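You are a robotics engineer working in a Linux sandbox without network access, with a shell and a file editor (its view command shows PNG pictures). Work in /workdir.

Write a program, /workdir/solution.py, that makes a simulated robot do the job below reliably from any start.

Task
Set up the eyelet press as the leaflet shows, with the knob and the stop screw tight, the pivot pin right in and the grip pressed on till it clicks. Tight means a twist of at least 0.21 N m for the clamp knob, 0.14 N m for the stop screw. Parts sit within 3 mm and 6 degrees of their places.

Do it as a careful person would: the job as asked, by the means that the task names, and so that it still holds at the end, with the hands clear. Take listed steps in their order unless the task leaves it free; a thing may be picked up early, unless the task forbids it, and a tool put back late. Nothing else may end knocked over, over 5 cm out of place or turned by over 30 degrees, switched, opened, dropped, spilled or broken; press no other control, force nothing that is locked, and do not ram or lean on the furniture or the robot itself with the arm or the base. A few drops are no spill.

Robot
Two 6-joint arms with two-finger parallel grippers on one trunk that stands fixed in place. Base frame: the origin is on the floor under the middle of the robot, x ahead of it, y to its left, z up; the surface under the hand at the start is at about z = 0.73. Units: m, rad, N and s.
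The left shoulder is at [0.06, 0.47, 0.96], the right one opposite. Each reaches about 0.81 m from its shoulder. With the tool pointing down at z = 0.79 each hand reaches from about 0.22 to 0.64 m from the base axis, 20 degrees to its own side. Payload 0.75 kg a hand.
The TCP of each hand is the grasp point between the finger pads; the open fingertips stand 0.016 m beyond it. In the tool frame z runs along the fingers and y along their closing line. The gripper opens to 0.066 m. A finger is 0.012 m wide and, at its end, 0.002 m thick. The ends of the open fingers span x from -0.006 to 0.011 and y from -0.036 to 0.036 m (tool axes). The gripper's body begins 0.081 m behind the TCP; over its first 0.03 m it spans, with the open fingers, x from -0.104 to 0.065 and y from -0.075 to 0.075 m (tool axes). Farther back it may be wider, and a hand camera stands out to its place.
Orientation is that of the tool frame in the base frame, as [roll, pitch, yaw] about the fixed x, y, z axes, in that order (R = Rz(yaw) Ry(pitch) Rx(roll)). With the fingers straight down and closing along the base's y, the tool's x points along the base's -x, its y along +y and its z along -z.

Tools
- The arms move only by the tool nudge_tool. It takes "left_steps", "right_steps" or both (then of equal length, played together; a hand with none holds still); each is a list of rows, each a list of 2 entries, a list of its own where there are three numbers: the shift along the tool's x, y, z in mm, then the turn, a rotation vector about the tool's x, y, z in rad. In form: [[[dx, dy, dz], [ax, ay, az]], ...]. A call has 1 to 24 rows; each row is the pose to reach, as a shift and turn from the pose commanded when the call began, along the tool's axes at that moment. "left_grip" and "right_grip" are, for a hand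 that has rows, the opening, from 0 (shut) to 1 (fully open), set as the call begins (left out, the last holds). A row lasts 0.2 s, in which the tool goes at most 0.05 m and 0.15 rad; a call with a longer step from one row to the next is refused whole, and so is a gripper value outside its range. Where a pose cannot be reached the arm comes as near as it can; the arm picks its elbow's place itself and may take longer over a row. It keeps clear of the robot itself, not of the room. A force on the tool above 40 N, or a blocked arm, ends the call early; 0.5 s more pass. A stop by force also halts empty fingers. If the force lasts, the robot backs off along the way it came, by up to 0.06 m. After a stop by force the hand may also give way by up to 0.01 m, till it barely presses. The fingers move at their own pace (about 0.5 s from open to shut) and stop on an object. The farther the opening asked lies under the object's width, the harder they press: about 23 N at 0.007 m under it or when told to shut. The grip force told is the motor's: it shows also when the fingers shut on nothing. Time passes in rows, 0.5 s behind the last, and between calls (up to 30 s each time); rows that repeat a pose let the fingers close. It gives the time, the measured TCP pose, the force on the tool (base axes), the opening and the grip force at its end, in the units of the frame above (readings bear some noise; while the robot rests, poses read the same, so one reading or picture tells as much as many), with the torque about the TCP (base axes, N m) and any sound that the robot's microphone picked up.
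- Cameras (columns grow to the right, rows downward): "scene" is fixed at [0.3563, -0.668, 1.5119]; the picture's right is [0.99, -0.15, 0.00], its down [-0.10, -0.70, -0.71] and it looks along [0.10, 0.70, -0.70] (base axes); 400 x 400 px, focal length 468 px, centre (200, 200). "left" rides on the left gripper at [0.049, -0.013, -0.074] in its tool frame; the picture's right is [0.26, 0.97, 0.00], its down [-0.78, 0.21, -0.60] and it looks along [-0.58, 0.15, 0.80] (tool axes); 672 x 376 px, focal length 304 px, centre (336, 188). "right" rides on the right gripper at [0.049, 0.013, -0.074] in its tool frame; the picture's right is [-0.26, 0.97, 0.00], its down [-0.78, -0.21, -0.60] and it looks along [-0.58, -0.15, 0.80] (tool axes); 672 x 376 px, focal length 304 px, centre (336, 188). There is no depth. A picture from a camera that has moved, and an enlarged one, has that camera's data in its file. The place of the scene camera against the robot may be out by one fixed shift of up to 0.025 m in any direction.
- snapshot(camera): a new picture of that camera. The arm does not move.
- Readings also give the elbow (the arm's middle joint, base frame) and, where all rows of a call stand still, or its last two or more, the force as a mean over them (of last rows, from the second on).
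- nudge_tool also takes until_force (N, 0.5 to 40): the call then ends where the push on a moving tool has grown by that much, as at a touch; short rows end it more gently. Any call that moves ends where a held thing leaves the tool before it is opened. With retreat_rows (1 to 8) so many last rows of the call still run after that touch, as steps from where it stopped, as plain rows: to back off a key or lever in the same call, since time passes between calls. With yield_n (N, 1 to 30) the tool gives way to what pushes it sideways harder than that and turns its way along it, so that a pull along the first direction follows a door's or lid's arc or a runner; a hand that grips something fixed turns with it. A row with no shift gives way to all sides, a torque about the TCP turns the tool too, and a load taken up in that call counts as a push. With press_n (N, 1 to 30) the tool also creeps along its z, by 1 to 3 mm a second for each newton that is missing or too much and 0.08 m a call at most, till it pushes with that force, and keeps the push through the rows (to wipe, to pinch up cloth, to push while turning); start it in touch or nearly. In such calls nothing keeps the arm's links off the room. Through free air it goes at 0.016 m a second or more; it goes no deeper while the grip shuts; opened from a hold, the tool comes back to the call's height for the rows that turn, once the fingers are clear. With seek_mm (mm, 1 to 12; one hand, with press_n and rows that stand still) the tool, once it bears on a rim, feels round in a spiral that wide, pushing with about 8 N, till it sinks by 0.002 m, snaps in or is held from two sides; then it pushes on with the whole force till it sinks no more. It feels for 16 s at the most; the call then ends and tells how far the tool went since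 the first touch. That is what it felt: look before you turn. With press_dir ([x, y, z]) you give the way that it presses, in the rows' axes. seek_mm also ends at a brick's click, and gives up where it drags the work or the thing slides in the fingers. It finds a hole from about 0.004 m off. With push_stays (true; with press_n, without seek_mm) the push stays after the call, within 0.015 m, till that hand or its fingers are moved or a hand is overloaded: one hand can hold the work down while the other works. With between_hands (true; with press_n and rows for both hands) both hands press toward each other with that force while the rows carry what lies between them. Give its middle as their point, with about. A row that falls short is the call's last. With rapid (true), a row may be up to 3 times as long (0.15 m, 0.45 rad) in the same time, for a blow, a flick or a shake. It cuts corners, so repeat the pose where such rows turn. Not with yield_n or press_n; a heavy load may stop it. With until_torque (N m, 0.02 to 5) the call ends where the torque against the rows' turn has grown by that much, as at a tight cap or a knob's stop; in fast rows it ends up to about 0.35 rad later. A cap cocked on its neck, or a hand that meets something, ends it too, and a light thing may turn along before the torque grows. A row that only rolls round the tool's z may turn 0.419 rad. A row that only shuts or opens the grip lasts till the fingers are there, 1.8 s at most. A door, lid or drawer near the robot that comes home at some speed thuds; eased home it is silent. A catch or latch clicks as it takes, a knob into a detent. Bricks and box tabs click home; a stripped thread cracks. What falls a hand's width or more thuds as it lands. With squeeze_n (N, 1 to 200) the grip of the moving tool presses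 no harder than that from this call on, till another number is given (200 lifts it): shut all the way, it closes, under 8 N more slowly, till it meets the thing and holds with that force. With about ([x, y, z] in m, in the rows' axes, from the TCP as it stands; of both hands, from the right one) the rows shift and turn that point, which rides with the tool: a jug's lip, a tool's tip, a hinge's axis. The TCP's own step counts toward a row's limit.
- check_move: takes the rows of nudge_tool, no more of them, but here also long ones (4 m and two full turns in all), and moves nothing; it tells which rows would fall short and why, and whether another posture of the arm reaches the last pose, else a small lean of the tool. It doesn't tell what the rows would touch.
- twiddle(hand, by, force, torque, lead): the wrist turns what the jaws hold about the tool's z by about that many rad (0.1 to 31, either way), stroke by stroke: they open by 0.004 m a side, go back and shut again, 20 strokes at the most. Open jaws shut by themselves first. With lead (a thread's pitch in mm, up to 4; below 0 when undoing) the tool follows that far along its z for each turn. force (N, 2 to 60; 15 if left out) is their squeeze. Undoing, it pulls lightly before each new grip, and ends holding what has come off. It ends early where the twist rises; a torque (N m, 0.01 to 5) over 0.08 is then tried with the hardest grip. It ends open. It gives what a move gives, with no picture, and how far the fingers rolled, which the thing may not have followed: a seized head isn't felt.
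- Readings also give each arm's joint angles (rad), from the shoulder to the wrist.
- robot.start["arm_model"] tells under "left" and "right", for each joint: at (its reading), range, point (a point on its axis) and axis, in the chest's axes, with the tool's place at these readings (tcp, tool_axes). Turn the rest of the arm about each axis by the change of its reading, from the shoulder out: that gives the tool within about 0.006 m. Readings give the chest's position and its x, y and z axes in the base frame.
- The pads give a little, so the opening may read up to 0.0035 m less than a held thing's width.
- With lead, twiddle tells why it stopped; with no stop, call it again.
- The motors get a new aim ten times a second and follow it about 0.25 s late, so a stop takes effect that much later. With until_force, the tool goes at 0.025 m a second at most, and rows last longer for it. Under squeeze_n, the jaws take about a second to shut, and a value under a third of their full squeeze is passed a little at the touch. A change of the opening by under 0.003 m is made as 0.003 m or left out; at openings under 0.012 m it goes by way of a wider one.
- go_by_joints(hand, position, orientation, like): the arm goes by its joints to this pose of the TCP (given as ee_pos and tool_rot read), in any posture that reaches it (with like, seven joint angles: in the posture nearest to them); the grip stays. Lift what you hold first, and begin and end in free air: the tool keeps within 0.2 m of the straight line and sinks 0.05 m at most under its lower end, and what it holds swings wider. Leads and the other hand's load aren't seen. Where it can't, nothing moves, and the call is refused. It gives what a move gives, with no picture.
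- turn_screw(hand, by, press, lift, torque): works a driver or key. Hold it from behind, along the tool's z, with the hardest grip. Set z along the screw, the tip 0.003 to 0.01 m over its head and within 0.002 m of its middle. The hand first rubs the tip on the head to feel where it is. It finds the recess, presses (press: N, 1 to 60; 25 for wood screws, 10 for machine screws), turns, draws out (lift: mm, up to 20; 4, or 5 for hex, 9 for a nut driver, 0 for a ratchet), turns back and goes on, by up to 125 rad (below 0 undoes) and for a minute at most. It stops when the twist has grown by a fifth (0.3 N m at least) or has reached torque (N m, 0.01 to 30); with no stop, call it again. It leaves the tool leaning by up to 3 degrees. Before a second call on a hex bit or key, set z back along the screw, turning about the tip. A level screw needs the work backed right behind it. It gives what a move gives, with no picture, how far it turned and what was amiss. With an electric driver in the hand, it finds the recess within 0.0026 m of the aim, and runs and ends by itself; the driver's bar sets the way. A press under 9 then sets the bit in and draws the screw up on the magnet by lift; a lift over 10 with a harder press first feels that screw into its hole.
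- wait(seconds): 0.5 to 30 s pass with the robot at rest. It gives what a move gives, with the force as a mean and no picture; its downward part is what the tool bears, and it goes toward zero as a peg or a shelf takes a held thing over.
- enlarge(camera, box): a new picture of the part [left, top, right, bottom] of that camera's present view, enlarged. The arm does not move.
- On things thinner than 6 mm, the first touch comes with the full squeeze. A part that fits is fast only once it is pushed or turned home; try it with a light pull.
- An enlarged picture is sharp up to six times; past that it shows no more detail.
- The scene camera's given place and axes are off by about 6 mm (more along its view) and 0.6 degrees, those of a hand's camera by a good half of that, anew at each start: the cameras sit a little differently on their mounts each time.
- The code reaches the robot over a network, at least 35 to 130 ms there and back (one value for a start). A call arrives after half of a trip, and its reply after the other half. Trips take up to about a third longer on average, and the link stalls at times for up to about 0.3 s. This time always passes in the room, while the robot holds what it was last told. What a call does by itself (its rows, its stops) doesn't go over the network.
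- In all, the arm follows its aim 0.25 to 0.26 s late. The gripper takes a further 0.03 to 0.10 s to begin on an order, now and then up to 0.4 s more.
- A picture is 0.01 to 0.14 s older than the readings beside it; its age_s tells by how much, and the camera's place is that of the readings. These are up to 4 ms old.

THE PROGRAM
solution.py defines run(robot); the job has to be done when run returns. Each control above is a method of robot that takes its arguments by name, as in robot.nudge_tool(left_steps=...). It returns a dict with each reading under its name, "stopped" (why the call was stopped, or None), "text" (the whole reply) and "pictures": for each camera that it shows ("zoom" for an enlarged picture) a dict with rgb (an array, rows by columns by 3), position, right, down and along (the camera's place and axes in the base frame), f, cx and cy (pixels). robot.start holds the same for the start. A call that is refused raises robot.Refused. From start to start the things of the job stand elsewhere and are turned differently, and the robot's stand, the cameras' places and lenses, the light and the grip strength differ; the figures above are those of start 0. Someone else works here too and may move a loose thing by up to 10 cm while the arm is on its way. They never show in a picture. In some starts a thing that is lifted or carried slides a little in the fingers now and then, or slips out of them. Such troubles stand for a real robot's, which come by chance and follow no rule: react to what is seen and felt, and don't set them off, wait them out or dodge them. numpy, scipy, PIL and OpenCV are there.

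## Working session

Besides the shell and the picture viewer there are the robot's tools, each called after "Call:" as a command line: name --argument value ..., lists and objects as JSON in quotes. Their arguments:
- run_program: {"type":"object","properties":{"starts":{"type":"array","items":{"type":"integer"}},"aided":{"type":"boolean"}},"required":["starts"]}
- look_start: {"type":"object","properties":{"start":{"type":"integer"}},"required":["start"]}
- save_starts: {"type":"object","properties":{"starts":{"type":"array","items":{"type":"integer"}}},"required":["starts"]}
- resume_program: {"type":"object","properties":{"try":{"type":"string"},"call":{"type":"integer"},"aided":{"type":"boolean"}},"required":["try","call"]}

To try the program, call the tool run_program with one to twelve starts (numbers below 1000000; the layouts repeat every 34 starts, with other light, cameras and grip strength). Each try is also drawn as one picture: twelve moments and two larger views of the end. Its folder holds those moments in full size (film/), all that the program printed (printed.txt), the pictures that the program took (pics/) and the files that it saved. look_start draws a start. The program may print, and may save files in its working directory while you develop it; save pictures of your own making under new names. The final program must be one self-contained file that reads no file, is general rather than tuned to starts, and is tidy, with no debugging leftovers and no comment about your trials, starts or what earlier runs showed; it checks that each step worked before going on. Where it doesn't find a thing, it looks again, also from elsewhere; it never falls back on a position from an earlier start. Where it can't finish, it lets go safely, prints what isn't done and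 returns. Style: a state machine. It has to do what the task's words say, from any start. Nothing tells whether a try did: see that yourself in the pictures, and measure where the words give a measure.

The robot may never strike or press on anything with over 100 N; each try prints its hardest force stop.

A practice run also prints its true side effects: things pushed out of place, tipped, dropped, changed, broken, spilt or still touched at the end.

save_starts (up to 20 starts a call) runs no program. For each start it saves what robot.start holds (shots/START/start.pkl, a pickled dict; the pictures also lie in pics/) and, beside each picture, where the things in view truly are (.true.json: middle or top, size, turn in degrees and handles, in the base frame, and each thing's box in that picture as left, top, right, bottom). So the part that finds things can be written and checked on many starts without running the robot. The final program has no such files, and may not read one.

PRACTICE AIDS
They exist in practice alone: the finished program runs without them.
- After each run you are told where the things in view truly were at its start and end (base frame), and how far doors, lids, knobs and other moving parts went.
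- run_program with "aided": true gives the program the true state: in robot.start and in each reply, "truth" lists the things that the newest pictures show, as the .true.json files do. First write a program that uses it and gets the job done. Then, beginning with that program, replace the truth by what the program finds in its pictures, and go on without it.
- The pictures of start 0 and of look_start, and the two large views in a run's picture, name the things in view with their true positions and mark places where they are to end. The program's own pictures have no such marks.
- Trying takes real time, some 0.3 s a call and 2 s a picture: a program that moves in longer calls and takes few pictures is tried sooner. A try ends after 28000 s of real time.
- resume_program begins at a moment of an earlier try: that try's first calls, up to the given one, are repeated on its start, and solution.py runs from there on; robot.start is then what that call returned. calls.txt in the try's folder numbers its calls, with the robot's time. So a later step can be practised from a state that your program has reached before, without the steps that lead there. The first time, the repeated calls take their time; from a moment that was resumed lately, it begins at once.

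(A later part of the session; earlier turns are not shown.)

View /workdir/pics/m1.png

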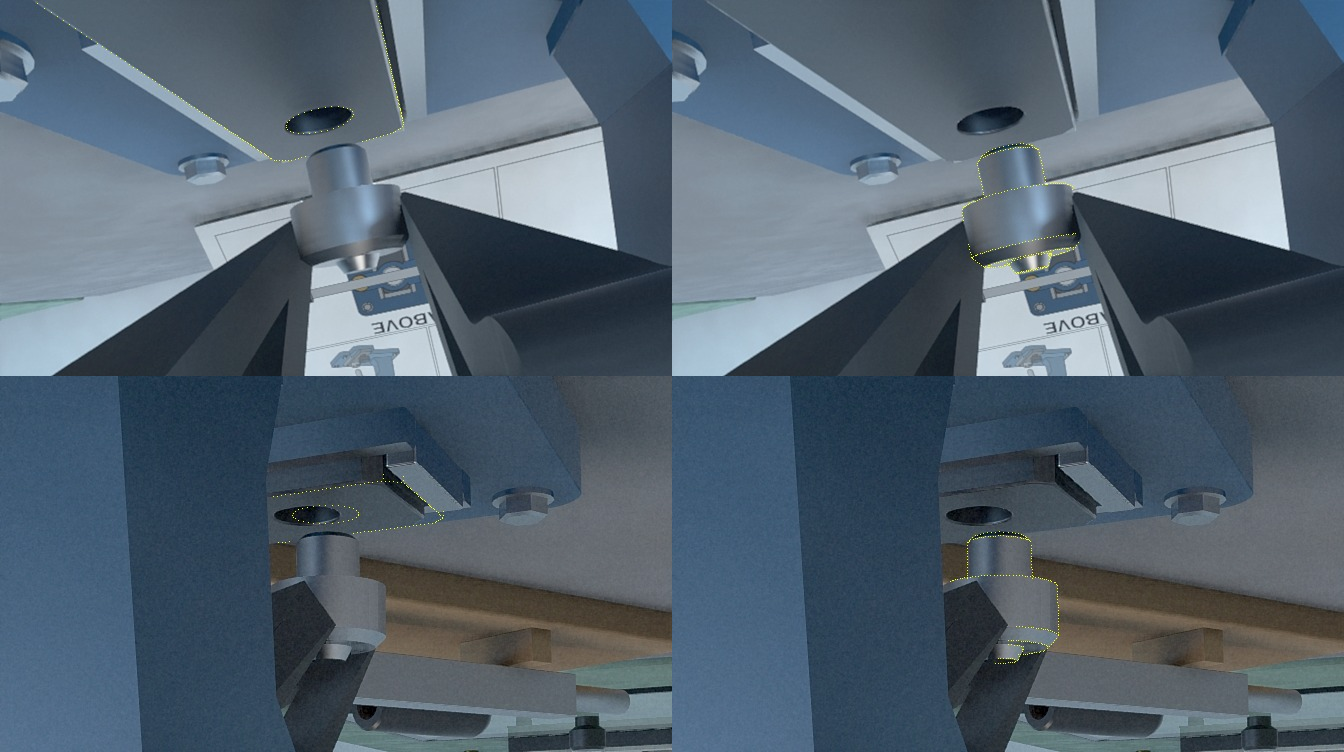

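```bash
cd /workdir && wc -l src/*.py && cat ed.sh && cat mk.sh && grep -n "PINCHES" -A12 src/j_hold.py | head -90
```

```text
   148 src/a_base.py
   120 src/b_shape.py
   233 src/c_models.py
   227 src/d_vision.py
   181 src/e_plan.py
    88 src/f_calib.py
   192 src/g_arm.py
   225 src/h_find.py
   411 src/i_sight.py
   269 src/j_hold.py
   293 src/k_work.py
   287 src/l_fit.py
   133 src/m_secure.py
   285 src/n_job.py
  3092 total
#!/bin/bash
# usage: bash ed.sh <<'E' ... E   (python with sub/between)
cd /workdir && (echo "from ed import *"; cat) | PYTHONPATH=dev:$PYTHONPATH python -
#!/bin/bash
cd /workdir && cat src/*.py dev/hooks.py dev/$1.py > solution.py && python -m py_compile solution.py && python -m pyflakes solution.py 2>/dev/null | grep -v "imported but" | head
30:PINCHES = {"shoe": [(-50, 29.8, 0), (-60, 29.8, 2), (-35, 29.8, 0), (-20, 29.8, 1)],
31-           "die": [(15, 22, 0), (17.5, 22, 0.5), (12, 22, 1.5), (4, 12.3, 4)],
32-           "knob": [(32.5, 27.2, 0), (35.5, 27.2, 1.5), (29, 27.2, 2), (11, 5.4, 7)],
33-           "screw": [(28, 21.2, 0), (31, 21.2, 2), (15, 10.5, 5)], "spring": [(17, 21.5, 0)],
34-           "ram": [(105, 26, 0), (70, 13.9, 4)], "lever": [(78, 12.1, 0), (92, 12.1, 3), (82, 15.3, 1), (95, 15.3, 2)],
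35-           "pin": [(39.5, 17.8, 0), (43, 17.8, 1.5)], "grip": [(31, 21.3, 0), (42, 21.3, 2)]}
36-REARS = {"shoe": pose(rot(-EY * 90 * DEG), (-0.086, 0, 0.005)), "pin": pose(None, (0, 0, 0.047)), "grip": pose(None, (0, 0, 0.064))}
37-END_ON = {"shoe": 0, "spring": 0, "die": 1, "lever": 20}
38-DEPTHS = {"shoe": (13,), "lever": (7, 11.5, 13.5)}
39-FINGERTIP, RAKE_RUN_UP = np.array([2, 0, 16.5]) * MM, 0.014
40-
41-
42-class Hold:
--
57:    for (along, width, cost), lean in itertools.product(PINCHES[name], [*range(-170, 171, 10)] + [-55, 55] * (name == "die")):
58-        for depth, yaw in itertools.product(DEPTHS.get(name, (7, 11.5)), (0,) if name in TURNED else (0, math.pi)):
59-            R, pinch = tool_axes(yaw, lean * DEG), np.array([0, 0, along], float)
60-            if name == "lever":
61-                R = rot(EZ * 90 * DEG * (width > 13)) @ LEVEL @ R
62-            if name == "shoe":
63-                pinch = np.array([along, 0, 3.5 * math.cos(lean * DEG) + 5.6 * abs(math.sin(lean * DEG)) + 2.9])
64-            G = inv(pose(R, (pinch - R @ (2.2, 0, depth)) * MM))
65-            balls = hand_balls("left", round(width) + 2)
66-            gaps = SHAPES[name].distance(apply(inv(G), balls[:, :3])) - balls[:, 3] + 0.0025 * (balls[:, 3] > 0.0025)
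67-            if (name in TURNED or abs(lean) <= 70) and gaps.min() > 0:
68-                tip = apply(inv(CAMERA["left"]), G[:3, 3] + G[:3, 0] * 0.02 * (name == "shoe"))
69-                aspect = math.acos(abs(unit(PINCH - CAMERA["left"][:3, 3]) @ G[:3, 2])) / DEG
```

```bash
cd /workdir && cat src/l_fit.py | head -330
```

```text
# ------------------------------------------------------------------- fitting

COARSE_TO_FINE = (14, 8, 5, 3, 2, 1.5)
BLOCKED = 0.0028
# From so far above its seat the ram slides down by itself, whereas it would jam if it were drawn out.
GUIDED = 0.065
# The hand with the grip may see no more of the lever than so many edge points at the tip of its tang.
TANG_EDGES = 40


class Fitter(Handler):
    """Brings parts into their seats."""

    def __init__(self, robot):
        super().__init__(robot)
        self.drift_doubt, self.at_seat, self.watched, self.stances = np.eye(3), None, None, {}

    def target(self, stance, distance):
        """The tool's pose that holds the part so far before its seat.

        A part that meets a rim skids the way that the arm gives, so it is aimed a little to the other side of its hole.
        """
        arm, name = self.arms[stance.hand], self.held[stance.hand][0]
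        seat, frame = SEATS[name], self.frame(name)
        P = seat.offered(frame, distance)
        skid = skid_way(stance.hand, arm.q, P[:3, 3], frame[:3, :3] @ seat.way) * 0.0008 * (distance > seat.rim - 0.0046)
        return shifted(self.carried(stance.hand, P, stance.T), arm.drift - skid)

    def misfit(self, hand):
        """How far the held part is from its seat: along its way in, and across it."""
        name, G = self.held[hand]
        frame, seat = self.frame(name), SEATS[name]
        way, place = frame[:3, :3] @ seat.way, shifted(frame @ seat.T, self.arms[hand].drift)
        d = gap(matched(name, self.arms[hand].tool() @ G, place), place)[0]
        return d @ way, d - way * (d @ way)

    def fit_near(self, eye, view, name, T, point):
        """Fits a thing whose turn is known well in an enlarged picture; gives a point's shift and its covariance."""
        shape, prior, others = SHAPES[name], pinned(spread(0.0015, 0.006), T, point), self.screens(eye, [name])
        worth = partial(merit, enough=TANG_EDGES) if name == "lever" and name in self.placed else merit
        fit = max((fit_edges(shape, T, [view], prior, others, widths) for widths in (COARSE_TO_FINE, COARSE_TO_FINE[2:])), key=worth)
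        if worth(fit) < 0.62:
            swung = slid(view.crop(point, 0.06, 2500), shape, T, 18, others)[1]
            again = fit_edges(shape, shifted(T, apply(swung @ inv(T), point) - point), [view], prior, others, COARSE_TO_FINE[1:])
            fit = again if worth(again) > max(worth(fit) + 0.1, 0.55) else fit
        ray = point - view.T[:3, 3]
        cover = fit.doubt(point, 0.006) + np.outer(ray, ray) * 0.01 ** 2 + np.eye(3) * 0.0001 ** 2
        shift = apply(fit.T @ inv(T), point) - point
        note("  near", eye, name, merit(fit), fit.count, shift @ self.calibration.press[:3, :3] / MM, np.sqrt(np.diag(cover)) / MM)
        show("near_" + name, view, [(shape, fit.T)], others)
        return (shift, cover) if worth(fit) > 0.4 and view.inside(view.project(point)[0]) else (np.zeros(3), np.eye(3))

    def gauge_lever(self, hand, view):
        """Finds in a side view how far the lever sticks out of the fingers, which that hand's own camera cannot tell."""
        tool, others = self.arms[hand].tool(), self.screens(OTHER[hand], ["lever"])
        T = tool @ self.held[hand][1]
        fits = [fit_edges(SHAPES["lever"], shifted(T, T[:3, 2] * d * MM), [view], spread(0.002, 0.01), others, (6, 4, 2.5, 1.5), most=300)
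                for d in range(-21, 22, 3)]
        fit = max(fits, key=lambda f: merit(f) - 3 * norm(gap(T, f.T)[0]))
        note("gauge", merit(fit), fit.count, gap(T, fit.T)[0] @ T[:3, :3] / MM, np.round([merit(f) for f in fits], 2))
        show("gauge", view, [(SHAPES["lever"], fit.T)], others)
        if merit(fit) > 0.5:
            self.held[hand] = ("lever", inv(tool) @ shifted(T, T[:3, 2] * (gap(T, fit.T)[0] @ T[:3, 2])))

    def gauge_tilt(self, hand, view):
        """Finds in a side view how far a part has swung between the fingers, which its own camera misses if it sees it end on."""
        tool, (name, G) = self.arms[hand].tool(), self.held[hand]
        shape, others, pinch = SHAPES[name], self.screens(OTHER[hand], [name]), apply(tool, PINCH)
        starts = [turned(tool @ G, tool[:3, 1] * a * DEG, pinch) for a in sorted(range(-36, 37, 6), key=abs)]
        prior = spread(0.0015, (0.01, 0.06, 0.01), tool[:3, :3])
        fits = [fit_edges(shape, T, [view], pinned(prior, T, pinch), others, (5, 3, 2, 1.5), most=300) for T in starts]
        fit = max(fits, key=merit)
        angle = swing((tool @ G)[:3, 2], fit.T[:3, 2]) @ tool[:3, 1]
        note("gauge tilt", merit(fit), merit(fits[0]), fit.count, angle / DEG)
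        show("gauge", view, [(shape, fit.T)], others)
        if merit(fit) > 0.6 and abs(angle) > 8 * DEG:
            self.held[hand] = (name, turned(G, EY * angle, PINCH))
            self.check_held(hand)

    def gauge_swing(self, eye, view):
        """Finds in a view from above how the lever is turned within its play on the pin, where a touch may have moved it."""
        T, others = self.things["lever"], self.screens(eye, ["lever"])
        starts = [turned(T, EZ * a * DEG, T[:3, 3]) for a in np.linspace(-5, 5, 21)]
        prior = spread(0.001, (0.002, 0.002, 0.01))
        fits = [fit_edges(SHAPES["lever"], S, [view], pinned(prior, S, T[:3, 3]), others, (6, 4, 2.5, 1.5), most=300) for S in starts]
        enough = np.clip(np.median([fit.count for fit in fits]), TANG_EDGES, 120)
        fit = max(fits, key=lambda f: merit(f, enough) - norm(gap(T, f.T)[1]))
        angle = swing(T[:3, 2], unit(apply(fit.T, EZ * 0.17) - T[:3, 3]))[2]
        note("gauge swing", merit(fit, enough), fit.count, angle / DEG)
        if merit(fit, enough) > 0.55:
            self.things["lever"] = turned(T, EZ * angle, T[:3, 3])

    def sight_seat(self, hand, eye):
        """Sees a held part and its seat in one picture, and so learns how far the arm's readings drift from the truth."""
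        arm, (name, G) = self.arms[hand], self.held[hand]
        seat, frame = SEATS[name], self.frame(name)
        mouth, centre = seat.before(frame, seat.rim)[:3, 3], middle(name, arm.tool() @ G)
        view = self.look(eye, (mouth + centre) / 2, max(0.036, norm(mouth - centre) / 2 + 0.02))
        if eye == hand:
            self.check_held(hand, view)
        elif not self.sight_press(eye, [self.look(eye), view]):
            return
        elif name == "lever":
            self.gauge_lever(hand, view.crop(mouth, 0.045, 2500))
        elif name in TWISTS:
            self.gauge_tilt(hand, view.crop(centre, 0.045, 3000))
        if name == "grip" and abs(unit(mouth - view.T[:3, 3]) @ frame[:3, 0]) < 0.7:
            self.gauge_swing(eye, view.crop(mouth, 0.06, 2500))
        T = arm.tool() @ self.held[hand][1]
        host, host_doubt = self.fit_near(eye, view, seat.host, self.things.get(seat.host, self.calibration.press), mouth)
        part, part_doubt = self.fit_near(eye, view, name, T, matched(name, T, frame @ seat.T)[:3, 3])
        news, noise = host - part - arm.drift, host_doubt + part_doubt
        doubt = self.drift_doubt * max(1, news @ np.linalg.solve(self.drift_doubt + noise, news) / 3)
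        gain = doubt @ np.linalg.inv(doubt + noise)
        arm.drift, self.drift_doubt = arm.drift + gain @ news, doubt - gain @ doubt + np.eye(3) * 0.0002 ** 2
        note("drift", arm.drift @ frame[:3, :3] / MM, "off", -self.misfit(hand)[1] @ frame[:3, :3] / MM)

    def broadside(self, hand, name, point):
        """The side from which a hand can well look across a part's way in."""
        side = unit((SHOULDER[hand] - point) * (1, 1, 0)) + 0.65 * EZ
        way = self.frame(name)[:3, :3] @ SEATS[name].way * (1, 1, 0)
        return side - 0.8 * way * (side @ way)

    def watch(self, hand):
        """Brings the other hand's camera to where it sees the held part's way in from another side."""
        name, other = self.held[hand][0], OTHER[hand]
        mouth = SEATS[name].before(self.frame(name), SEATS[name].entry + 0.004)[:3, 3]
        return other != self.steadying and self.visit(other, mouth, 0.17, self.broadside(other, name, mouth), without=[name], room=0.03)

    def check_room(self, stance):
        """Makes sure that the hand still has room at the seat after the part has swung between its fingers."""
        hand, T = stance.hand, self.target(stance, SEATS[self.held[stance.hand][0]].release)
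        q, space = inverse(hand, T), self.spaces(self.held[hand][0])[hand]
        if norm(gap(T, stance.T)[1]) > 4 * DEG and (q is None or space.crowding(q, self.arms[hand].width, -0.0015) == math.inf):
            raise Trouble("the " + self.held[hand][0] + " has shifted in the fingers")

    def line_up(self, stance, attempt):
        """Holds the part right before its seat; later attempts try to either side, where the cameras leave the most doubt."""
        hand, arm, name = stance.hand, self.arms[stance.hand], self.held[stance.hand][0]
        arm.drift, self.drift_doubt = np.zeros(3), np.eye(3) * 0.001 ** 2
        self.sight_seat(hand, hand)
        if self.watched is None and (attempt or name == "lever" or np.trace(self.drift_doubt) > 0.0015 ** 2):
            self.watched = self.watch(hand)
        if self.watched:
            self.sight_seat(hand, OTHER[hand])
        way = self.frame(name)[:3, :3] @ SEATS[name].way
        across = np.eye(3) - np.outer(way, way)
        sizes, axes = np.linalg.eigh(across @ self.drift_doubt @ across)
        outward = axes[:, -1] * np.sign(axes[:, -1] @ (stance.T[:3, 3] - SHOULDER[hand]))
        arm.drift = arm.drift + outward * (-1) ** (attempt + 1) * math.sqrt(attempt // 2 * sizes[-1] * 0.7)
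        arm.drift = arm.drift + across @ self.rng.normal(size=3) * 0.0001 * max(attempt - 3, 0)
        self.check_room(stance)
        arm.settle(self.target(stance, SEATS[name].entry), self.held[hand][1][:3, 3], 0.0009, 3)

    def push(self, stance, distance, force=0.0):
        """Moves the held part toward a place on its way in, leaning on it with a force; tells whether the arm was stopped.

        The lever goes a little high, so that its nose clears the edge of the floor between the cheeks.
        """
        arm, name = self.arms[stance.hand], self.held[stance.hand][0]
        way = self.frame(name)[:3, :3] @ SEATS[name].way
        T = shifted(self.target(stance, distance), EZ * 0.0008 * (name == "lever"))
        stopped = arm.line(T, free=False, pace=0.004, push=way * force)
        along, across = self.misfit(stance.hand)
        note("step", distance / MM, force, along / MM, -across @ self.calibration.press[:3, :3] / MM)
        self.check_grip(stance.hand)
        if along < distance + BLOCKED:
            arm.drift = arm.drift - 0.3 * across * (1, 1, name != "lever")
        return bool(stopped)

    def advance(self, stance):
        """Moves a lined-up part in by steps, a little harder where it sticks; tells whether it went straight in."""
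        arm, name = self.arms[stance.hand], self.held[stance.hand][0]
        last, lined_up = SEATS[name].release - 0.002, arm.drift
        first = max(SEATS[name].rim - 0.0045, last)
        for distance in np.linspace(first, last, math.ceil((first - last) / 0.009) + 1):
            forces = {"spring": (0,), "knob": (0, 1.5), "lever": (0,) if distance == first else (0, 3), "pin": (0, 4, 7)}
            for force in forces.get(name, (0, 4)):
                if self.push(stance, distance, force) or norm(arm.drift - lined_up) > 0.0025:
                    return False
                if self.misfit(stance.hand)[0] < max(distance, last + 0.0017) + BLOCKED:
                    break
            else:
                return False
        return True

    def centre_knob(self, stance):
        """Brings the knob, and the shoe's hole in which it hangs, right over the thread, so that it can drop in by itself.

        A knob that meets its thread off centre jumps into line and knocks the die out of the shoe.
        """
        hand, arm, press, thread = stance.hand, self.arms[stance.hand], self.calibration.press, SEATS["knob"].T[:3, 3]
        prior, hover = spread((0.003, 0.001, 0.0002), (0.002, 0.002, 0.02), press[:3, :3]), 0.013
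        for attempt in range(30):
            views = [self.look(hand, apply(press, (-0.04, 0, 0.02)), 0.055)]
            self.check_held(hand, views[0])
            foot = fit_edges(SHAPES["press"], press, views, spread(0.002, 0.005), self.screens(hand, ["press"]), COARSE_TO_FINE[1:]).T
            shoe = fit_edges(SHAPES["shoe"], foot @ SEATS["shoe"].T, views, prior, self.screens(hand, ["shoe"]), COARSE_TO_FINE[1:])
            hole = (apply(shoe.T, (-0.06, 0, 0)) - apply(foot, thread)) * (1, 1, 0) * (merit(shoe) > 0.4)
            tip = (arm.tool() @ self.held[hand][1])[:3, 3] - apply(foot, thread) - EZ * hover
            note("centre", merit(shoe), hole @ press[:3, :3] / MM, tip @ press[:3, :3] / MM)
            if max(norm(tip[:2]), norm(hole) - 0.0005) < 0.00042 + 0.000015 * attempt:
                return stance
            arm.drift = arm.drift - 0.35 * (tip + hole / 2 * (norm(hole) > 0.0009))
            T = self.target(stance, hover)
            arm.line(shifted(T, EZ * 0.002), T, free=False, pace=0.004)
        return None

    def catch(self, stance):
        """Gives a screw a short turn in the mouth of its thread; gives the stance after it if a light pull shows that it has caught."""
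        hand, space = stance.hand, self.spaces(self.held[stance.hand][0])[stance.hand]
        for angle in (24, 15, 8):
            after = stance.screwed(angle * DEG)
            if after.cost < math.inf:
                after.check(space)
            if after.cost < stance.cost + 4:
                break
        else:
            after.opening, after.back = stance.opening, stance.back
        self.push(after, THREAD - 0.0018)
        height = self.misfit(hand)[0]
        self.push(after, height + 0.0036)
        felt = self.misfit(hand)[0]
        self.check_held(hand)
        seen = self.misfit(hand)[0]
        if seen < THREAD - 0.0025 or min(felt, seen) > height + 0.0014:
            return None
        self.push(after, height)
        return after

    def cradle(self, stance, depth=0.0005):
        """Brings the lever's nose down to the floor between the cheeks and so deep to their back; there its eye lines up with their holes.

        The lever swings between the fingers once its nose bears on the floor, or else if it rubs on a cheek and stays too high.
        """
        hand, arm, lead, before = stance.hand, self.arms[stance.hand], np.zeros(3), self.held[stance.hand][1]
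        way = self.calibration.press[:3, :3] @ SEATS["lever"].way
        for attempt in range(12):
            self.check_held(hand)
            along, across = self.misfit(hand)
            left = way * along + across + self.calibration.press[:3, 1] * depth
            note("cradle", -left @ self.calibration.press[:3, :3] / MM)
            swung = attempt > 1 and norm(gap(before, self.held[hand][1])[1]) > 2.5 * DEG
            if swung or max(left @ way - depth / 2, abs(left[2])) < 0.0007 + 0.0002 * attempt:
                break
            lead += 0.4 * np.clip(left, -0.0015, 0.0015) * bool(attempt)
            with contextlib.suppress(Trouble):
                arm.line(shifted(self.target(stance, 0), lead + self.calibration.press[:3, 1] * depth), free=False, pace=0.004)
        return stance if left[2] > -0.003 else None

    def slide_on(self, stance):
        """Slides the grip up to its catch; it stops short if the tang has gone along its outside."""
        self.push(stance, 0, 4)
        return stance if self.misfit(stance.hand)[0] < 0.0065 else None

    def insert(self, stance):
        """Lines a held part up by sight and moves it in, anew whenever it meets the rim; gives the stance in which it ends.

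        A screw that does not come out for a new attempt has caught its thread.
        """
        hand, arm, name = stance.hand, self.arms[stance.hand], self.held[stance.hand][0]
        seat, self.watched, depths = SEATS[name], None, itertools.cycle((0.001, 0.0025, -0.001, 0.004))
        finishes = {"knob": self.centre_knob, "screw": self.catch, "lever": self.cradle, "grip": self.slide_on}
        arm.drift, arm.heard = np.zeros(3), ""
        self.park(OTHER[hand])
        self.travel(hand, inverse(hand, shifted(stance.T, stance.place.exits[-1])))
        self.sight_press(hand, [self.look(hand)])
        self.check_held(hand)
        self.check_room(stance)
        arm.line(self.target(stance, seat.entry))
        self.way_out[hand], self.at_seat = (stance.T, stance.place.exits[0], stance.opening), name
        for attempt in range(10):
            self.line_up(stance, attempt)
            if self.advance(stance) and (after := finishes[name](stance) if name in finishes else stance):
                return after
            along = self.misfit(hand)[0]
            if name == "ram" and along < GUIDED:
                return stance
            arm.line(shifted(arm.tool(), self.frame(name)[:3, :3] @ seat.way * (along - seat.entry)), free=False, pace=0.006)
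            if name in TWISTS and self.misfit(hand)[0] < THREAD + 0.0025:
                self.push(stance, along)
                return stance
            if self.steadying and along < seat.rim - 0.005:
                self.cradle(self.stances["lever"], next(depths))
        raise Trouble("the " + name + " does not go in")
```

```bash
cd /workdir && sed -n 1,130p src/j_hold.py
```

```text
# --------------------------------------------------------- choosing a grasp

class Seat:
    """A part's place in the press's frame, what it goes into and which way, and where (mm before the place) it does so."""

    def __init__(self, host, R, place, way, entry, rim, release=0, hands=HANDS, dip=0):
        self.host, self.T, self.way, self.hands = host, pose(R, np.multiply(place, MM)), unit(way), hands
        self.entry, self.rim, self.release, self.dip = entry * MM, rim * MM, release * MM, dip * DEG

    def before(self, frame, distance):
        return frame @ shifted(self.T, -self.way * distance)

    def offered(self, frame, distance):
        """The pose in which the part is carried so far before its place; the lever goes in nose down, clear of the ram."""
        P = self.before(frame, distance)
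        return turned(P, -frame[:3, 0] * self.dip, P[:3, 3])


NOTCH = 7.5
FORWARD = rot(-EZ * 90 * DEG) @ LEVEL
SEATS = {"shoe": Seat("press", None, (0.4, 0, 14.3), EX, 58.5, 53.4), "die": Seat("shoe", None, (0.4, 0, 14.2), -EZ, 13.3, 9.8, 1),
         "knob": Seat("shoe", None, (-59.85, 0, 5.6), -EZ, 22, 18, 15.5), "screw": Seat("press", None, (0, -38, 111), -EZ, 13, 9, 5.2),
         "spring": Seat("press", None, (0, 0, 120), -EZ, 7, 3), "ram": Seat("press", None, (0, 0, 46), -EZ, 106, 100),
         "lever": Seat("press", FORWARD, (0, 44, 164), (0, 1, -0.17), 29, 24, hands=["right"], dip=3),
         "pin": Seat("press", rot(EZ * math.pi) @ LEVEL, (14.5, 44, 164), EX, 33, 29, 8, hands=["left"]),
         "grip": Seat("lever", FORWARD, (0, -95.5, 164), EY, 38, 33.3, 18.5)}
# Where each part may be pinched: how far along it (mm), its width there (mm), and the cost of that choice.
PINCHES = {"shoe": [(-50, 29.8, 0), (-60, 29.8, 2), (-35, 29.8, 0), (-20, 29.8, 1)],
           "die": [(15, 22, 0), (17.5, 22, 0.5), (12, 22, 1.5), (4, 12.3, 4)],
           "knob": [(32.5, 27.2, 0), (35.5, 27.2, 1.5), (29, 27.2, 2), (11, 5.4, 7)],
           "screw": [(28, 21.2, 0), (31, 21.2, 2), (15, 10.5, 5)], "spring": [(17, 21.5, 0)],
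           "ram": [(105, 26, 0), (70, 13.9, 4)], "lever": [(78, 12.1, 0), (92, 12.1, 3), (82, 15.3, 1), (95, 15.3, 2)],
           "pin": [(39.5, 17.8, 0), (43, 17.8, 1.5)], "grip": [(31, 21.3, 0), (42, 21.3, 2)]}
REARS = {"shoe": pose(rot(-EY * 90 * DEG), (-0.086, 0, 0.005)), "pin": pose(None, (0, 0, 0.047)), "grip": pose(None, (0, 0, 0.064))}
END_ON = {"shoe": 0, "spring": 0, "die": 1, "lever": 20}
DEPTHS = {"shoe": (13,), "lever": (7, 11.5, 13.5)}
FINGERTIP, RAKE_RUN_UP = np.array([2, 0, 16.5]) * MM, 0.014


class Hold:
    """A way to hold a part: the part's pose G in the tool's frame, and its width between the fingers.

    A hold that is only planned has to leave some leeway, since it will come out a little differently.
    """

    def __init__(self, G, width, cost=0.0, firm=False, planned=True):
        self.G, self.width, self.cost, self.firm = G, width, cost, firm
        self.slack, self.least = (0.0, 0.001) if planned else (-0.05, -0.0003)


@lru_cache(maxsize=None)
def holds(name):
    """The ways to pinch a part; those in which the hand's camera misses its leading end, or sees it end on, cost more."""
    found = []
    for (along, width, cost), lean in itertools.product(PINCHES[name], [*range(-170, 171, 10)] + [-55, 55] * (name == "die")):
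        for depth, yaw in itertools.product(DEPTHS.get(name, (7, 11.5)), (0,) if name in TURNED else (0, math.pi)):
            R, pinch = tool_axes(yaw, lean * DEG), np.array([0, 0, along], float)
            if name == "lever":
                R = rot(EZ * 90 * DEG * (width > 13)) @ LEVEL @ R
            if name == "shoe":
                pinch = np.array([along, 0, 3.5 * math.cos(lean * DEG) + 5.6 * abs(math.sin(lean * DEG)) + 2.9])
            G = inv(pose(R, (pinch - R @ (2.2, 0, depth)) * MM))
            balls = hand_balls("left", round(width) + 2)
            gaps = SHAPES[name].distance(apply(inv(G), balls[:, :3])) - balls[:, 3] + 0.0025 * (balls[:, 3] > 0.0025)
            if (name in TURNED or abs(lean) <= 70) and gaps.min() > 0:
                tip = apply(inv(CAMERA["left"]), G[:3, 3] + G[:3, 0] * 0.02 * (name == "shoe"))
                aspect = math.acos(abs(unit(PINCH - CAMERA["left"][:3, 3]) @ G[:3, 2])) / DEG
                blind = 4 * (abs(tip[1]) > 0.55 * tip[2]) + np.interp(aspect, (12, 25), (END_ON.get(name, 5), 0))
                ideal = 70 if name in ("pin", "grip") else 0
                found.append(Hold(G, width * MM, cost + blind + 0.2 * (depth - 7) + ((abs(lean) - ideal) / 70) ** 2,
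                                  cost == 0 and depth == 7 and abs(lean) <= 70))
    return found


def flipped(T):
    """The spring's pose, end for end."""
    return T @ pose(rot(EX * math.pi), (0, 0, 0.026))


def alike(name, T, step=15):
    """All the poses in which a part looks the same as in T."""
    if name not in TURNED:
        return [T] + [spun(T, math.pi)] * (name == "lever")
    R = rot(EZ * heading(T[:3, 2])) @ rot(EY * math.acos(np.clip(T[2, 2], -1, 1)))
    poses = [pose(R @ rot(EZ * spin * DEG), T[:3, 3]) for spin in np.arange(0, 360, step)]
    return poses + [flipped(P) for P in poses if name == "spring"]


def matched(name, T, like):
    """Of the poses in which a part looks the same as in T, the one nearest to another."""
    if name not in TURNED:
        return min(alike(name, T), key=lambda P: norm(gap(P, like)[1]))
    if name == "spring" and T[:3, 2] @ like[:3, 2] < 0:
        T = flipped(T)
    return pose(rot(swing(like[:3, 2], T[:3, 2])) @ like[:3, :3], T[:3, 3])


def squared(name, G):
    """A round part's pose in the tool's frame, spun so that its y lies along the fingers' closing line."""
    x = unit(np.cross(EY, G[:3, 2]))
    return pose(np.c_[x, np.cross(G[:3, 2], x), G[:3, 2]], G[:3, 3]) if name in TURNED else G


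class Place:
    """A pose P of a part, the shifts by which it gets clear, the hands that may serve it and how far their jaws may slant.

    A part that is let go there comes to rest at the place that it settles to. The rival is where the other arm will be.
    The rolls are the angles by which closing jaws may turn the part about its length, and turn is how far it is to be screwed in.
    """

    def __init__(self, P, exits, hands=HANDS, slant=0.1, seated=False, goal=False, settles=None, rival=None, rolls=(0,), turn=0):
        self.P, self.exits, self.hands, self.slant, self.rival, self.rolls = P, exits, hands, slant, rival, rolls
        self.seated, self.goal, self.settles, self.turn = seated, goal or seated, settles or self, turn


class Stance:
    """The tool's pose T where a hand takes a part from a place or leaves it there."""

    def __init__(self, hand, hold, T, place, roll=0.0):
        self.hand, self.hold, self.T, self.place, self.roll = hand, hold, T, place, roll
        self.q = inverse(hand, T)
        self.cost = strain(self.q, hold.slack) + (0 if place.seated else 8 * T[2, 1] ** 2) + 60 * roll ** 2
        self.checked, self.opening, self.back = False, OPEN, EZ

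    def screwed(self, angle):
        """The stance after the part has been turned clockwise."""
        return Stance(self.hand, self.hold, turned(self.T, -EZ * angle, self.place.P[:3, 3]), self.place)
```

```bash
cd /workdir && cat src/n_job.py
```

```text
# ------------------------------------------------------------------- the job

# The forces with which a part is pushed home while it is held, and afterwards with the fingertips.
PUSHES = {"shoe": (3,), "pin": (4, 7, 10), "grip": (8, 11, 14)}
POKES = {"shoe": (1.5, 3), "pin": (2, 5, 9), "grip": range(4, 35, 3)}
# The part that, once fitted, keeps another from being taken out.
LOCKS = {"shoe": "knob", "die": "ram", "spring": "ram", "ram": "lever"}
PATIENCE = 22


class Job(Finisher):
    """The state machine: each state does one step and gives the state that follows."""

    def __init__(self, robot):
        super().__init__(robot)
        self.part, self.moving, self.hand = "shoe", None, "left"
        self.secured, self.checked, self.unseen, self.unfelt, self.unwanted = set(), set(), set(), set(), set()
        self.calibrated, self.reviewed = False, False
        self.searches, self.repeats, self.troubles = (collections.Counter() for _ in range(3))

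    def run(self):
        state = self.calibrating
        while state:
            note("STATE", state.__name__, self.part)
            try:
                state = state()
            except Exception as trouble:
                print("Trouble while fitting the", self.part + ":", str(trouble)[:80])
                note("TROUBLE", trouble, "" if isinstance(trouble, Trouble) else traceback.format_exc())
                self.troubles[self.part] += 1
                state = self.recovering
            if state and self.troubles[self.part] > PATIENCE:
                state = self.finishing

    def calibrating(self):
        views = []
        for arm in self.arms.values():
            arm.reset()
        for hand in HANDS:
            self.park(OTHER[hand])
            self.find_press(hand)
            self.things = dict.fromkeys(("clutter", "backdrop"), self.calibration.press)
            views += self.calibrate(hand)
        self.things["leaflet"] = leaflet_pose(views, self.calibration.press)
        self.calibrated = True
        return self.choosing

    def missing(self):
        """The things that are to be looked for: all for a while, and the part that is due until it is found."""
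        return [name for name in BOARDS[::-1] + tuple(SEATS) if name not in self.things and not self.holder(name)
                and (self.searches[name] < 2 or name in (self.part, MATES.get(self.part)))]

    def choosing(self):
        """Goes through the parts in the leaflet's order, and at the end checks them all once more."""
        due = [name for name in SEATS if name not in self.checked]
        if not due and not self.reviewed:
            self.checked, self.reviewed = set(), True
            return self.choosing
        if not due:
            return self.finishing
        self.part = "pin" if self.steadying else due[0]
        if self.part in self.placed:
            return self.checking
        if self.missing():
            self.unwanted = set(SEATS)
        self.unwanted = {name for name in self.unwanted if self.holder(name)}
        if self.unwanted:
            return self.unloading
        if self.missing():
            return self.searching
        self.things.pop("clutter", None)
        return self.fetching

    def searching(self):
        """Looks for what is missing; a part that got lost may also have dropped back to where it was, or into its seat."""
        names = self.missing()
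        name = names[0]
        names = [name] if name in BOARDS else names
        if name in self.last_seen:
            places = [self.last_seen[name]] + [stance.place.P for part, stance in self.pickups.items() if part == name]
            places += [self.things[board] @ T for part, (board, T) in STOWED.items() if part == name and board in self.things]
            hole = self.frame("die") @ SEATS["die"].T
            if not any(self.confirm(name, Fit(T), cocked(hole) * (name == "die" and norm(gap(hole, T)[0]) < 0.02)) for T in places[:2]):
                self.survey(names, middle(name, places[0]), 0.07 * (1 + self.searches[name]))
        else:
            centre = apply(self.calibration.press, (-0.05, -0.25 if name == "rest" else 0.24, 0))
            self.survey(names, centre, 0.17 * (1 + self.searches[name]))
        for sought in names:
            self.searches[sought] = 0 if sought in self.things else self.searches[sought] + 1
        if name in self.things:
            if name in TWISTS and self.way_back(name) is not None and self.things[name][2, 2] > 0.995:
                self.placed.add(name)
            return self.choosing
        self.troubles[self.part] += 2 * (name in (self.part, MATES.get(self.part)))
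        if name == self.part != "lever" and name in self.last_seen:
            self.things[name] = self.frame(name) @ SEATS[name].T
            self.placed.add(name)
        raise Trouble("the " + name + " was not found")

    def next_moves(self):
        """The part to handle now and its stances. The pin has to be in hand before the lever goes to its seat."""
        if self.part != "lever":
            return self.plan_past_others(self.part)
        if self.holder("pin"):
            chain = self.plan("pin")
            return self.plan_past_others("lever") if len(chain) == 1 else ("pin", chain)
        name, chain = self.plan_past_others("lever")
        return self.plan_past_others("pin") if name == "lever" and 0 < len(chain) < 3 else (name, chain)

    def fetching(self):
        """Makes the next move toward holding the part that is due before its seat."""
        self.moving, chain = self.next_moves()
        note("PLAN", self.moving, " | ".join("%s c%.1f+%.1f t%.0f" % (s.hand[0], s.cost, s.hold.cost, math.acos(min(1, -s.T[2, 2])) / DEG) for s in chain))
        if not chain:
            return self.making_room
        self.hand, self.stances[self.moving] = chain[0].hand, chain[0]
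        if chain[0].place.seated:
            return self.inserting
        if self.holder(self.moving):
            self.put(chain[0])
        else:
            self.troubles[self.part] += 0.25
            self.take(self.moving, chain[0])
            self.unwanted = set() if chain[-1].place.seated else {self.moving}
        return self.choosing

    def making_room(self):
        """Eases the way for a part that cannot be handled, by gentle means first; a mate then books its stance before the other."""
        name = self.moving
        if self.brush["die"] > 0.002 and "knob" in self.placed - self.secured and self.repeats["knob"] < 2:
            return self.clearing
        if self.brush[name] > 0.002 and not self.held and self.rake(name):
            self.troubles[self.part] += 2
            return self.choosing
        self.unwanted, self.booked = set(SEATS), {}
        self.make_room(name)
        if name in MATES:
            self.plan(name)
        raise Trouble("there is no way to handle the " + name)

    def clearing(self):
        """Takes the knob out again, if it only stands in its thread, when it leaves no room to put the die back."""
        self.repeats["knob"] += 1
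        self.unwanted = set(SEATS)
        loose = not self.held and self.measure("knob", self.hand, math.inf) and self.shortfall("knob") > THREAD - 0.0012
        if loose and (chain := self.plan("knob", aside=True)):
            self.moving = "knob"
            self.placed.remove("knob")
            self.take("knob", chain[0])
        return self.choosing

    def unloading(self):
        """Lays a held part on a clear spot of the bench, or else puts it back where it was; the ram would roll if it were dropped."""
        self.steadying, self.moving = None, max(self.unwanted)
        hand = self.holder(self.moving)
        self.withdraw(hand)
        for drop in (0,) if self.moving == "ram" else (0, 0.003, 0.008):
            if chain := self.plan(self.moving, aside=True, drop=drop):
                break
        self.check_grip(hand)
        self.put(chain[0] if chain else self.pickups[self.moving])
        return self.choosing

    def inserting(self):
        self.stances[self.part] = self.insert(self.stances[self.part])
        if self.part != "lever":
            return self.releasing
        self.steadying = self.hand
        return self.choosing

    def releasing(self):
        """Pushes the part home, if it is one that is pushed, and lets go of it."""
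        arm, stance = self.arms[self.hand], self.stances[self.part]
        for force in PUSHES.get(self.part, ()):
            if arm.clicked() or self.part == "pin" and self.misfit(self.hand)[0] < 0.0008:
                break
            if self.push(stance, 0, force):
                break
        self.placed.add(self.part)
        self.secured = self.secured | {self.part} if arm.clicked() and self.part == "grip" else self.secured - {self.part}
        self.let_go(stance)
        self.checked -= {"die"} if self.part == "knob" else set()
        return self.choosing

    def checking(self):
        """Looks whether the part sits as it should, and decides what it still needs."""
        name = self.part
        self.unseen.discard(name)
        locked = LOCKS.get(name) in self.placed
        if not self.measure(name, self.hand, 0.0022 if locked else math.inf):
            if locked or name in self.secured - {"shoe", "pin"} or self.reviewed and name == "lever":
                self.checked.add(name)
                self.unseen.add(name)
                return self.choosing
            undone = {name, "pin", "grip"} if name == "lever" else {name}
            self.placed, self.checked = self.placed - undone, self.checked - undone
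            self.forget(name)
            raise Trouble("the " + name + " is not in its seat")
        if self.steadying and self.shortfall(name) < 0.014:
            return self.handing_over
        if name not in self.secured:
            if name in TWISTS:
                return self.tightening
            if name == "grip" or name in POKES and self.shortfall(name) > 0.0007:
                return self.pressing
        if self.shortfall(name) > (0.0014 if name in (*TWISTS, "pin") else 0.0022):
            self.secured.discard(name)
            self.placed -= {name} - set(TWISTS) - set(POKES)
            raise Trouble("the " + name + " is not right in")
        if name == "grip" and norm(self.sway()) > 0.0013 + 0.0003 * self.repeats["lever"] ** 2:
            return self.straightening
        self.checked.add(name)
        if name == "die" and "knob" not in self.placed and self.shortfall("shoe") > 0.0007:
            self.checked.remove("shoe")
            self.secured.discard("shoe")
        return self.choosing

    def handing_over(self):
        """Leaves the lever to the pin, unless the pin has gone under it and lifted it."""
        self.inspect(self.steadying)
        if norm(self.misfit(self.steadying)[1]) > 0.007:
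            self.placed.remove("pin")
            raise Trouble("the pin has missed the lever's eye")
        self.part, self.hand, self.steadying = "lever", self.steadying, None
        return self.releasing

    def tightening(self):
        """Tightens a thread, and once more if the joints' friction hid the twist the first time."""
        if self.tighten(self.part):
            self.unfelt.discard(self.part)
        elif self.part not in self.unfelt:
            self.unfelt.add(self.part)
            return self.checking
        self.secured |= {self.part, SEATS[self.part].host}
        self.checked -= {"die"} if self.part == "knob" else set()
        return self.checking

    def pressing(self):
        """Presses the part home with the fingertips, harder each time that it has to be done again."""
        self.repeats[self.part] += 1
        if not self.poke(self.part, np.minimum(np.multiply(POKES[self.part], self.repeats[self.part]), 34)) and self.part == "grip":
            raise Trouble("the grip has not clicked")
        self.secured.add(self.part)
        return self.checking

    def straightening(self):
        self.repeats["lever"] += 1
        self.straighten()
        return self.checking

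    def recovering(self):
        """Finds out what the hands still hold and gets them clear; the part that gave trouble will be taken up afresh."""
        for hand, (name, _) in list(self.held.items()):
            self.arms[hand].grip(0)
            if self.arms[hand].width < EMPTY:
                self.things[name] = self.arms[hand].tool() @ self.held.pop(hand)[1]
                if name == self.at_seat != "lever":
                    self.placed.add(name)
                else:
                    self.forget(name)
        if self.steadying and not (self.holder("lever") and "pin" in self.placed):
            self.steadying, self.unwanted = None, set(MATES)
        self.unwanted.add(self.moving)
        self.checked -= {SEATS[self.part].host} - self.secured
        for hand in set(HANDS) - {self.steadying}:
            self.withdraw(hand)
        return self.choosing if self.calibrated else self.calibrating

    def finishing(self):
        """Lays down what the hands still hold, takes them clear of the press and reports."""
        self.steadying = None
        for hand in HANDS * 2:
            try:
                if hand in self.held:
                    self.unwanted = {self.held[hand][0]}
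                    self.unloading()
                self.park(hand)
            except Exception as trouble:
                print("The", hand, "hand was held up on its way clear:", trouble)
                self.held.pop(hand, None)
                self.arms[hand].opening = OPEN
        due = [name for name in SEATS if name not in self.checked - self.unseen - self.unfelt]
        print("Not fitted, or not confirmed: " + ", ".join(due) if due else "The press is set up.")
```

```bash
cd /workdir && grep -n '"screw"\|"die"\|"shoe"' src/c_models.py | head -20; grep -n "def merit" -A12 src/d_vision.py; grep -n "def fit_edges" -A62 src/d_vision.py
```

```text
224:SHAPES = {"press": press_shape(), "rack": rack_shape(), "rest": rest_shape(), "shoe": shoe_shape(), "die": die_shape(),
225:          "knob": knob_shape(), "screw": screw_shape(), "spring": spring_shape(), "ram": ram_shape(),
195:def fit_edges(shape, T, views, prior, others=(), widths=(6, 4, 2.5, 1.5, 1.0), anchor=None, most=700):
196-    """Moves a shape from T until its edges lie on those of the views; the prior ties it to the anchor."""
197-    anchor = T if anchor is None else anchor
198-    result = Fit(T)
199-    for width in widths:
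200-        found = []
201-        for view in views:
202-            index = view.samples(shape, T, others, most)
203-            if len(index) >= 6:
204-                uv, n, _ = view.normals(apply(T, shape.P[index]), shape.D[index] @ T[:3, :3].T)
205-                found.append((view, index, uv, n) + view.peaks(uv, n, int(2.5 * width + 1.5)))
206-        count = sum(len(f[1]) for f in found)
207-        if count < 12:
208-            return Fit(T)
209-        for _ in range(4):
210-            H, b, agree = np.zeros((6, 6)), np.zeros(6), 0.0
211-            for view, index, uv0, n, place, strength in found:
212-                P = apply(T, shape.P[index])
213-                uv, z = view.project(P)
214-                off = place - ((uv - uv0) * n).sum(1)[:, None]
215-                weight = strength * np.exp(-0.5 * (off / width) ** 2)
216-                rows, best = np.arange(len(P)), weight.argmax(1)
217-                off, weight = off[rows, best], weight[rows, best]
218-                g = (np.c_[n * view.f, -((uv - view.centre) * n).sum(1)] / z[:, None]) @ view.T[:3, :3].T
219-                J = np.c_[g, np.cross(P - T[:3, 3], g)]
220-                H += J.T @ (J * weight[:, None])
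221-                b += J.T @ (off * weight)
222-                agree += weight.sum()
223-            trust = 1 / (width ** 2 * max(1.0, count / 80))
224-            step = np.linalg.solve(H * trust + prior, b * trust + prior @ np.concatenate(gap(T, anchor)))
225-            T = nudged(T, step)
226-        result = Fit(T, H * trust, agree / count, count)
227-    return result
```

```bash
cd /workdir && G='near|drift|step|STATE|TROUBLE|PLAN' W=130 bash rg.sh 055 136 0 2000 | grep -n "die" | head -10; cat rg.sh
```

```text
15:[134] PLAN die l c0.5+0.5 t10 | l c0.3+0.5 t10 | r c1.5+2.0 t55 | r c6.9+2.0 t55
16:[145] PLAN die l c0.2+0.0 t10 | r c1.5+2.0 t55 | r c6.9+2.0 t55
17:[154] PLAN die r c1.7+2.0 t55 | r c6.9+2.0 t55
18:[166] PLAN die r c7.0+0.0 t56
58:[251] TROUBLE the die does not go in 
59:[286] PLAN die r c0.2+2.1 t1 | r c7.9+2.1 t60
60:[296] PLAN die r c8.2+0.0 t60
91:[368] TROUBLE the die does not go in 
92:[382] PLAN die r c0.5+3.6 t1 | r c8.3+3.6 t60
93:[395] PLAN die r c4.2+0.0 t61
# rg.sh run start from to : log lines between call numbers
awk -v a=$3 -v b=$4 '{n=substr($1,2)+0; if(n>=a&&n<=b)print}' runs/$1_start$2/log.txt | sed "s/  */ /g; s/\[ /[/g; s/ \]/]/g; s/{'foot_top_z': //" | grep -vE "${X:-record| press | near |STATE| ways }" | grep -E "${G:-.}" | cut -c1-${W:-150}
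```

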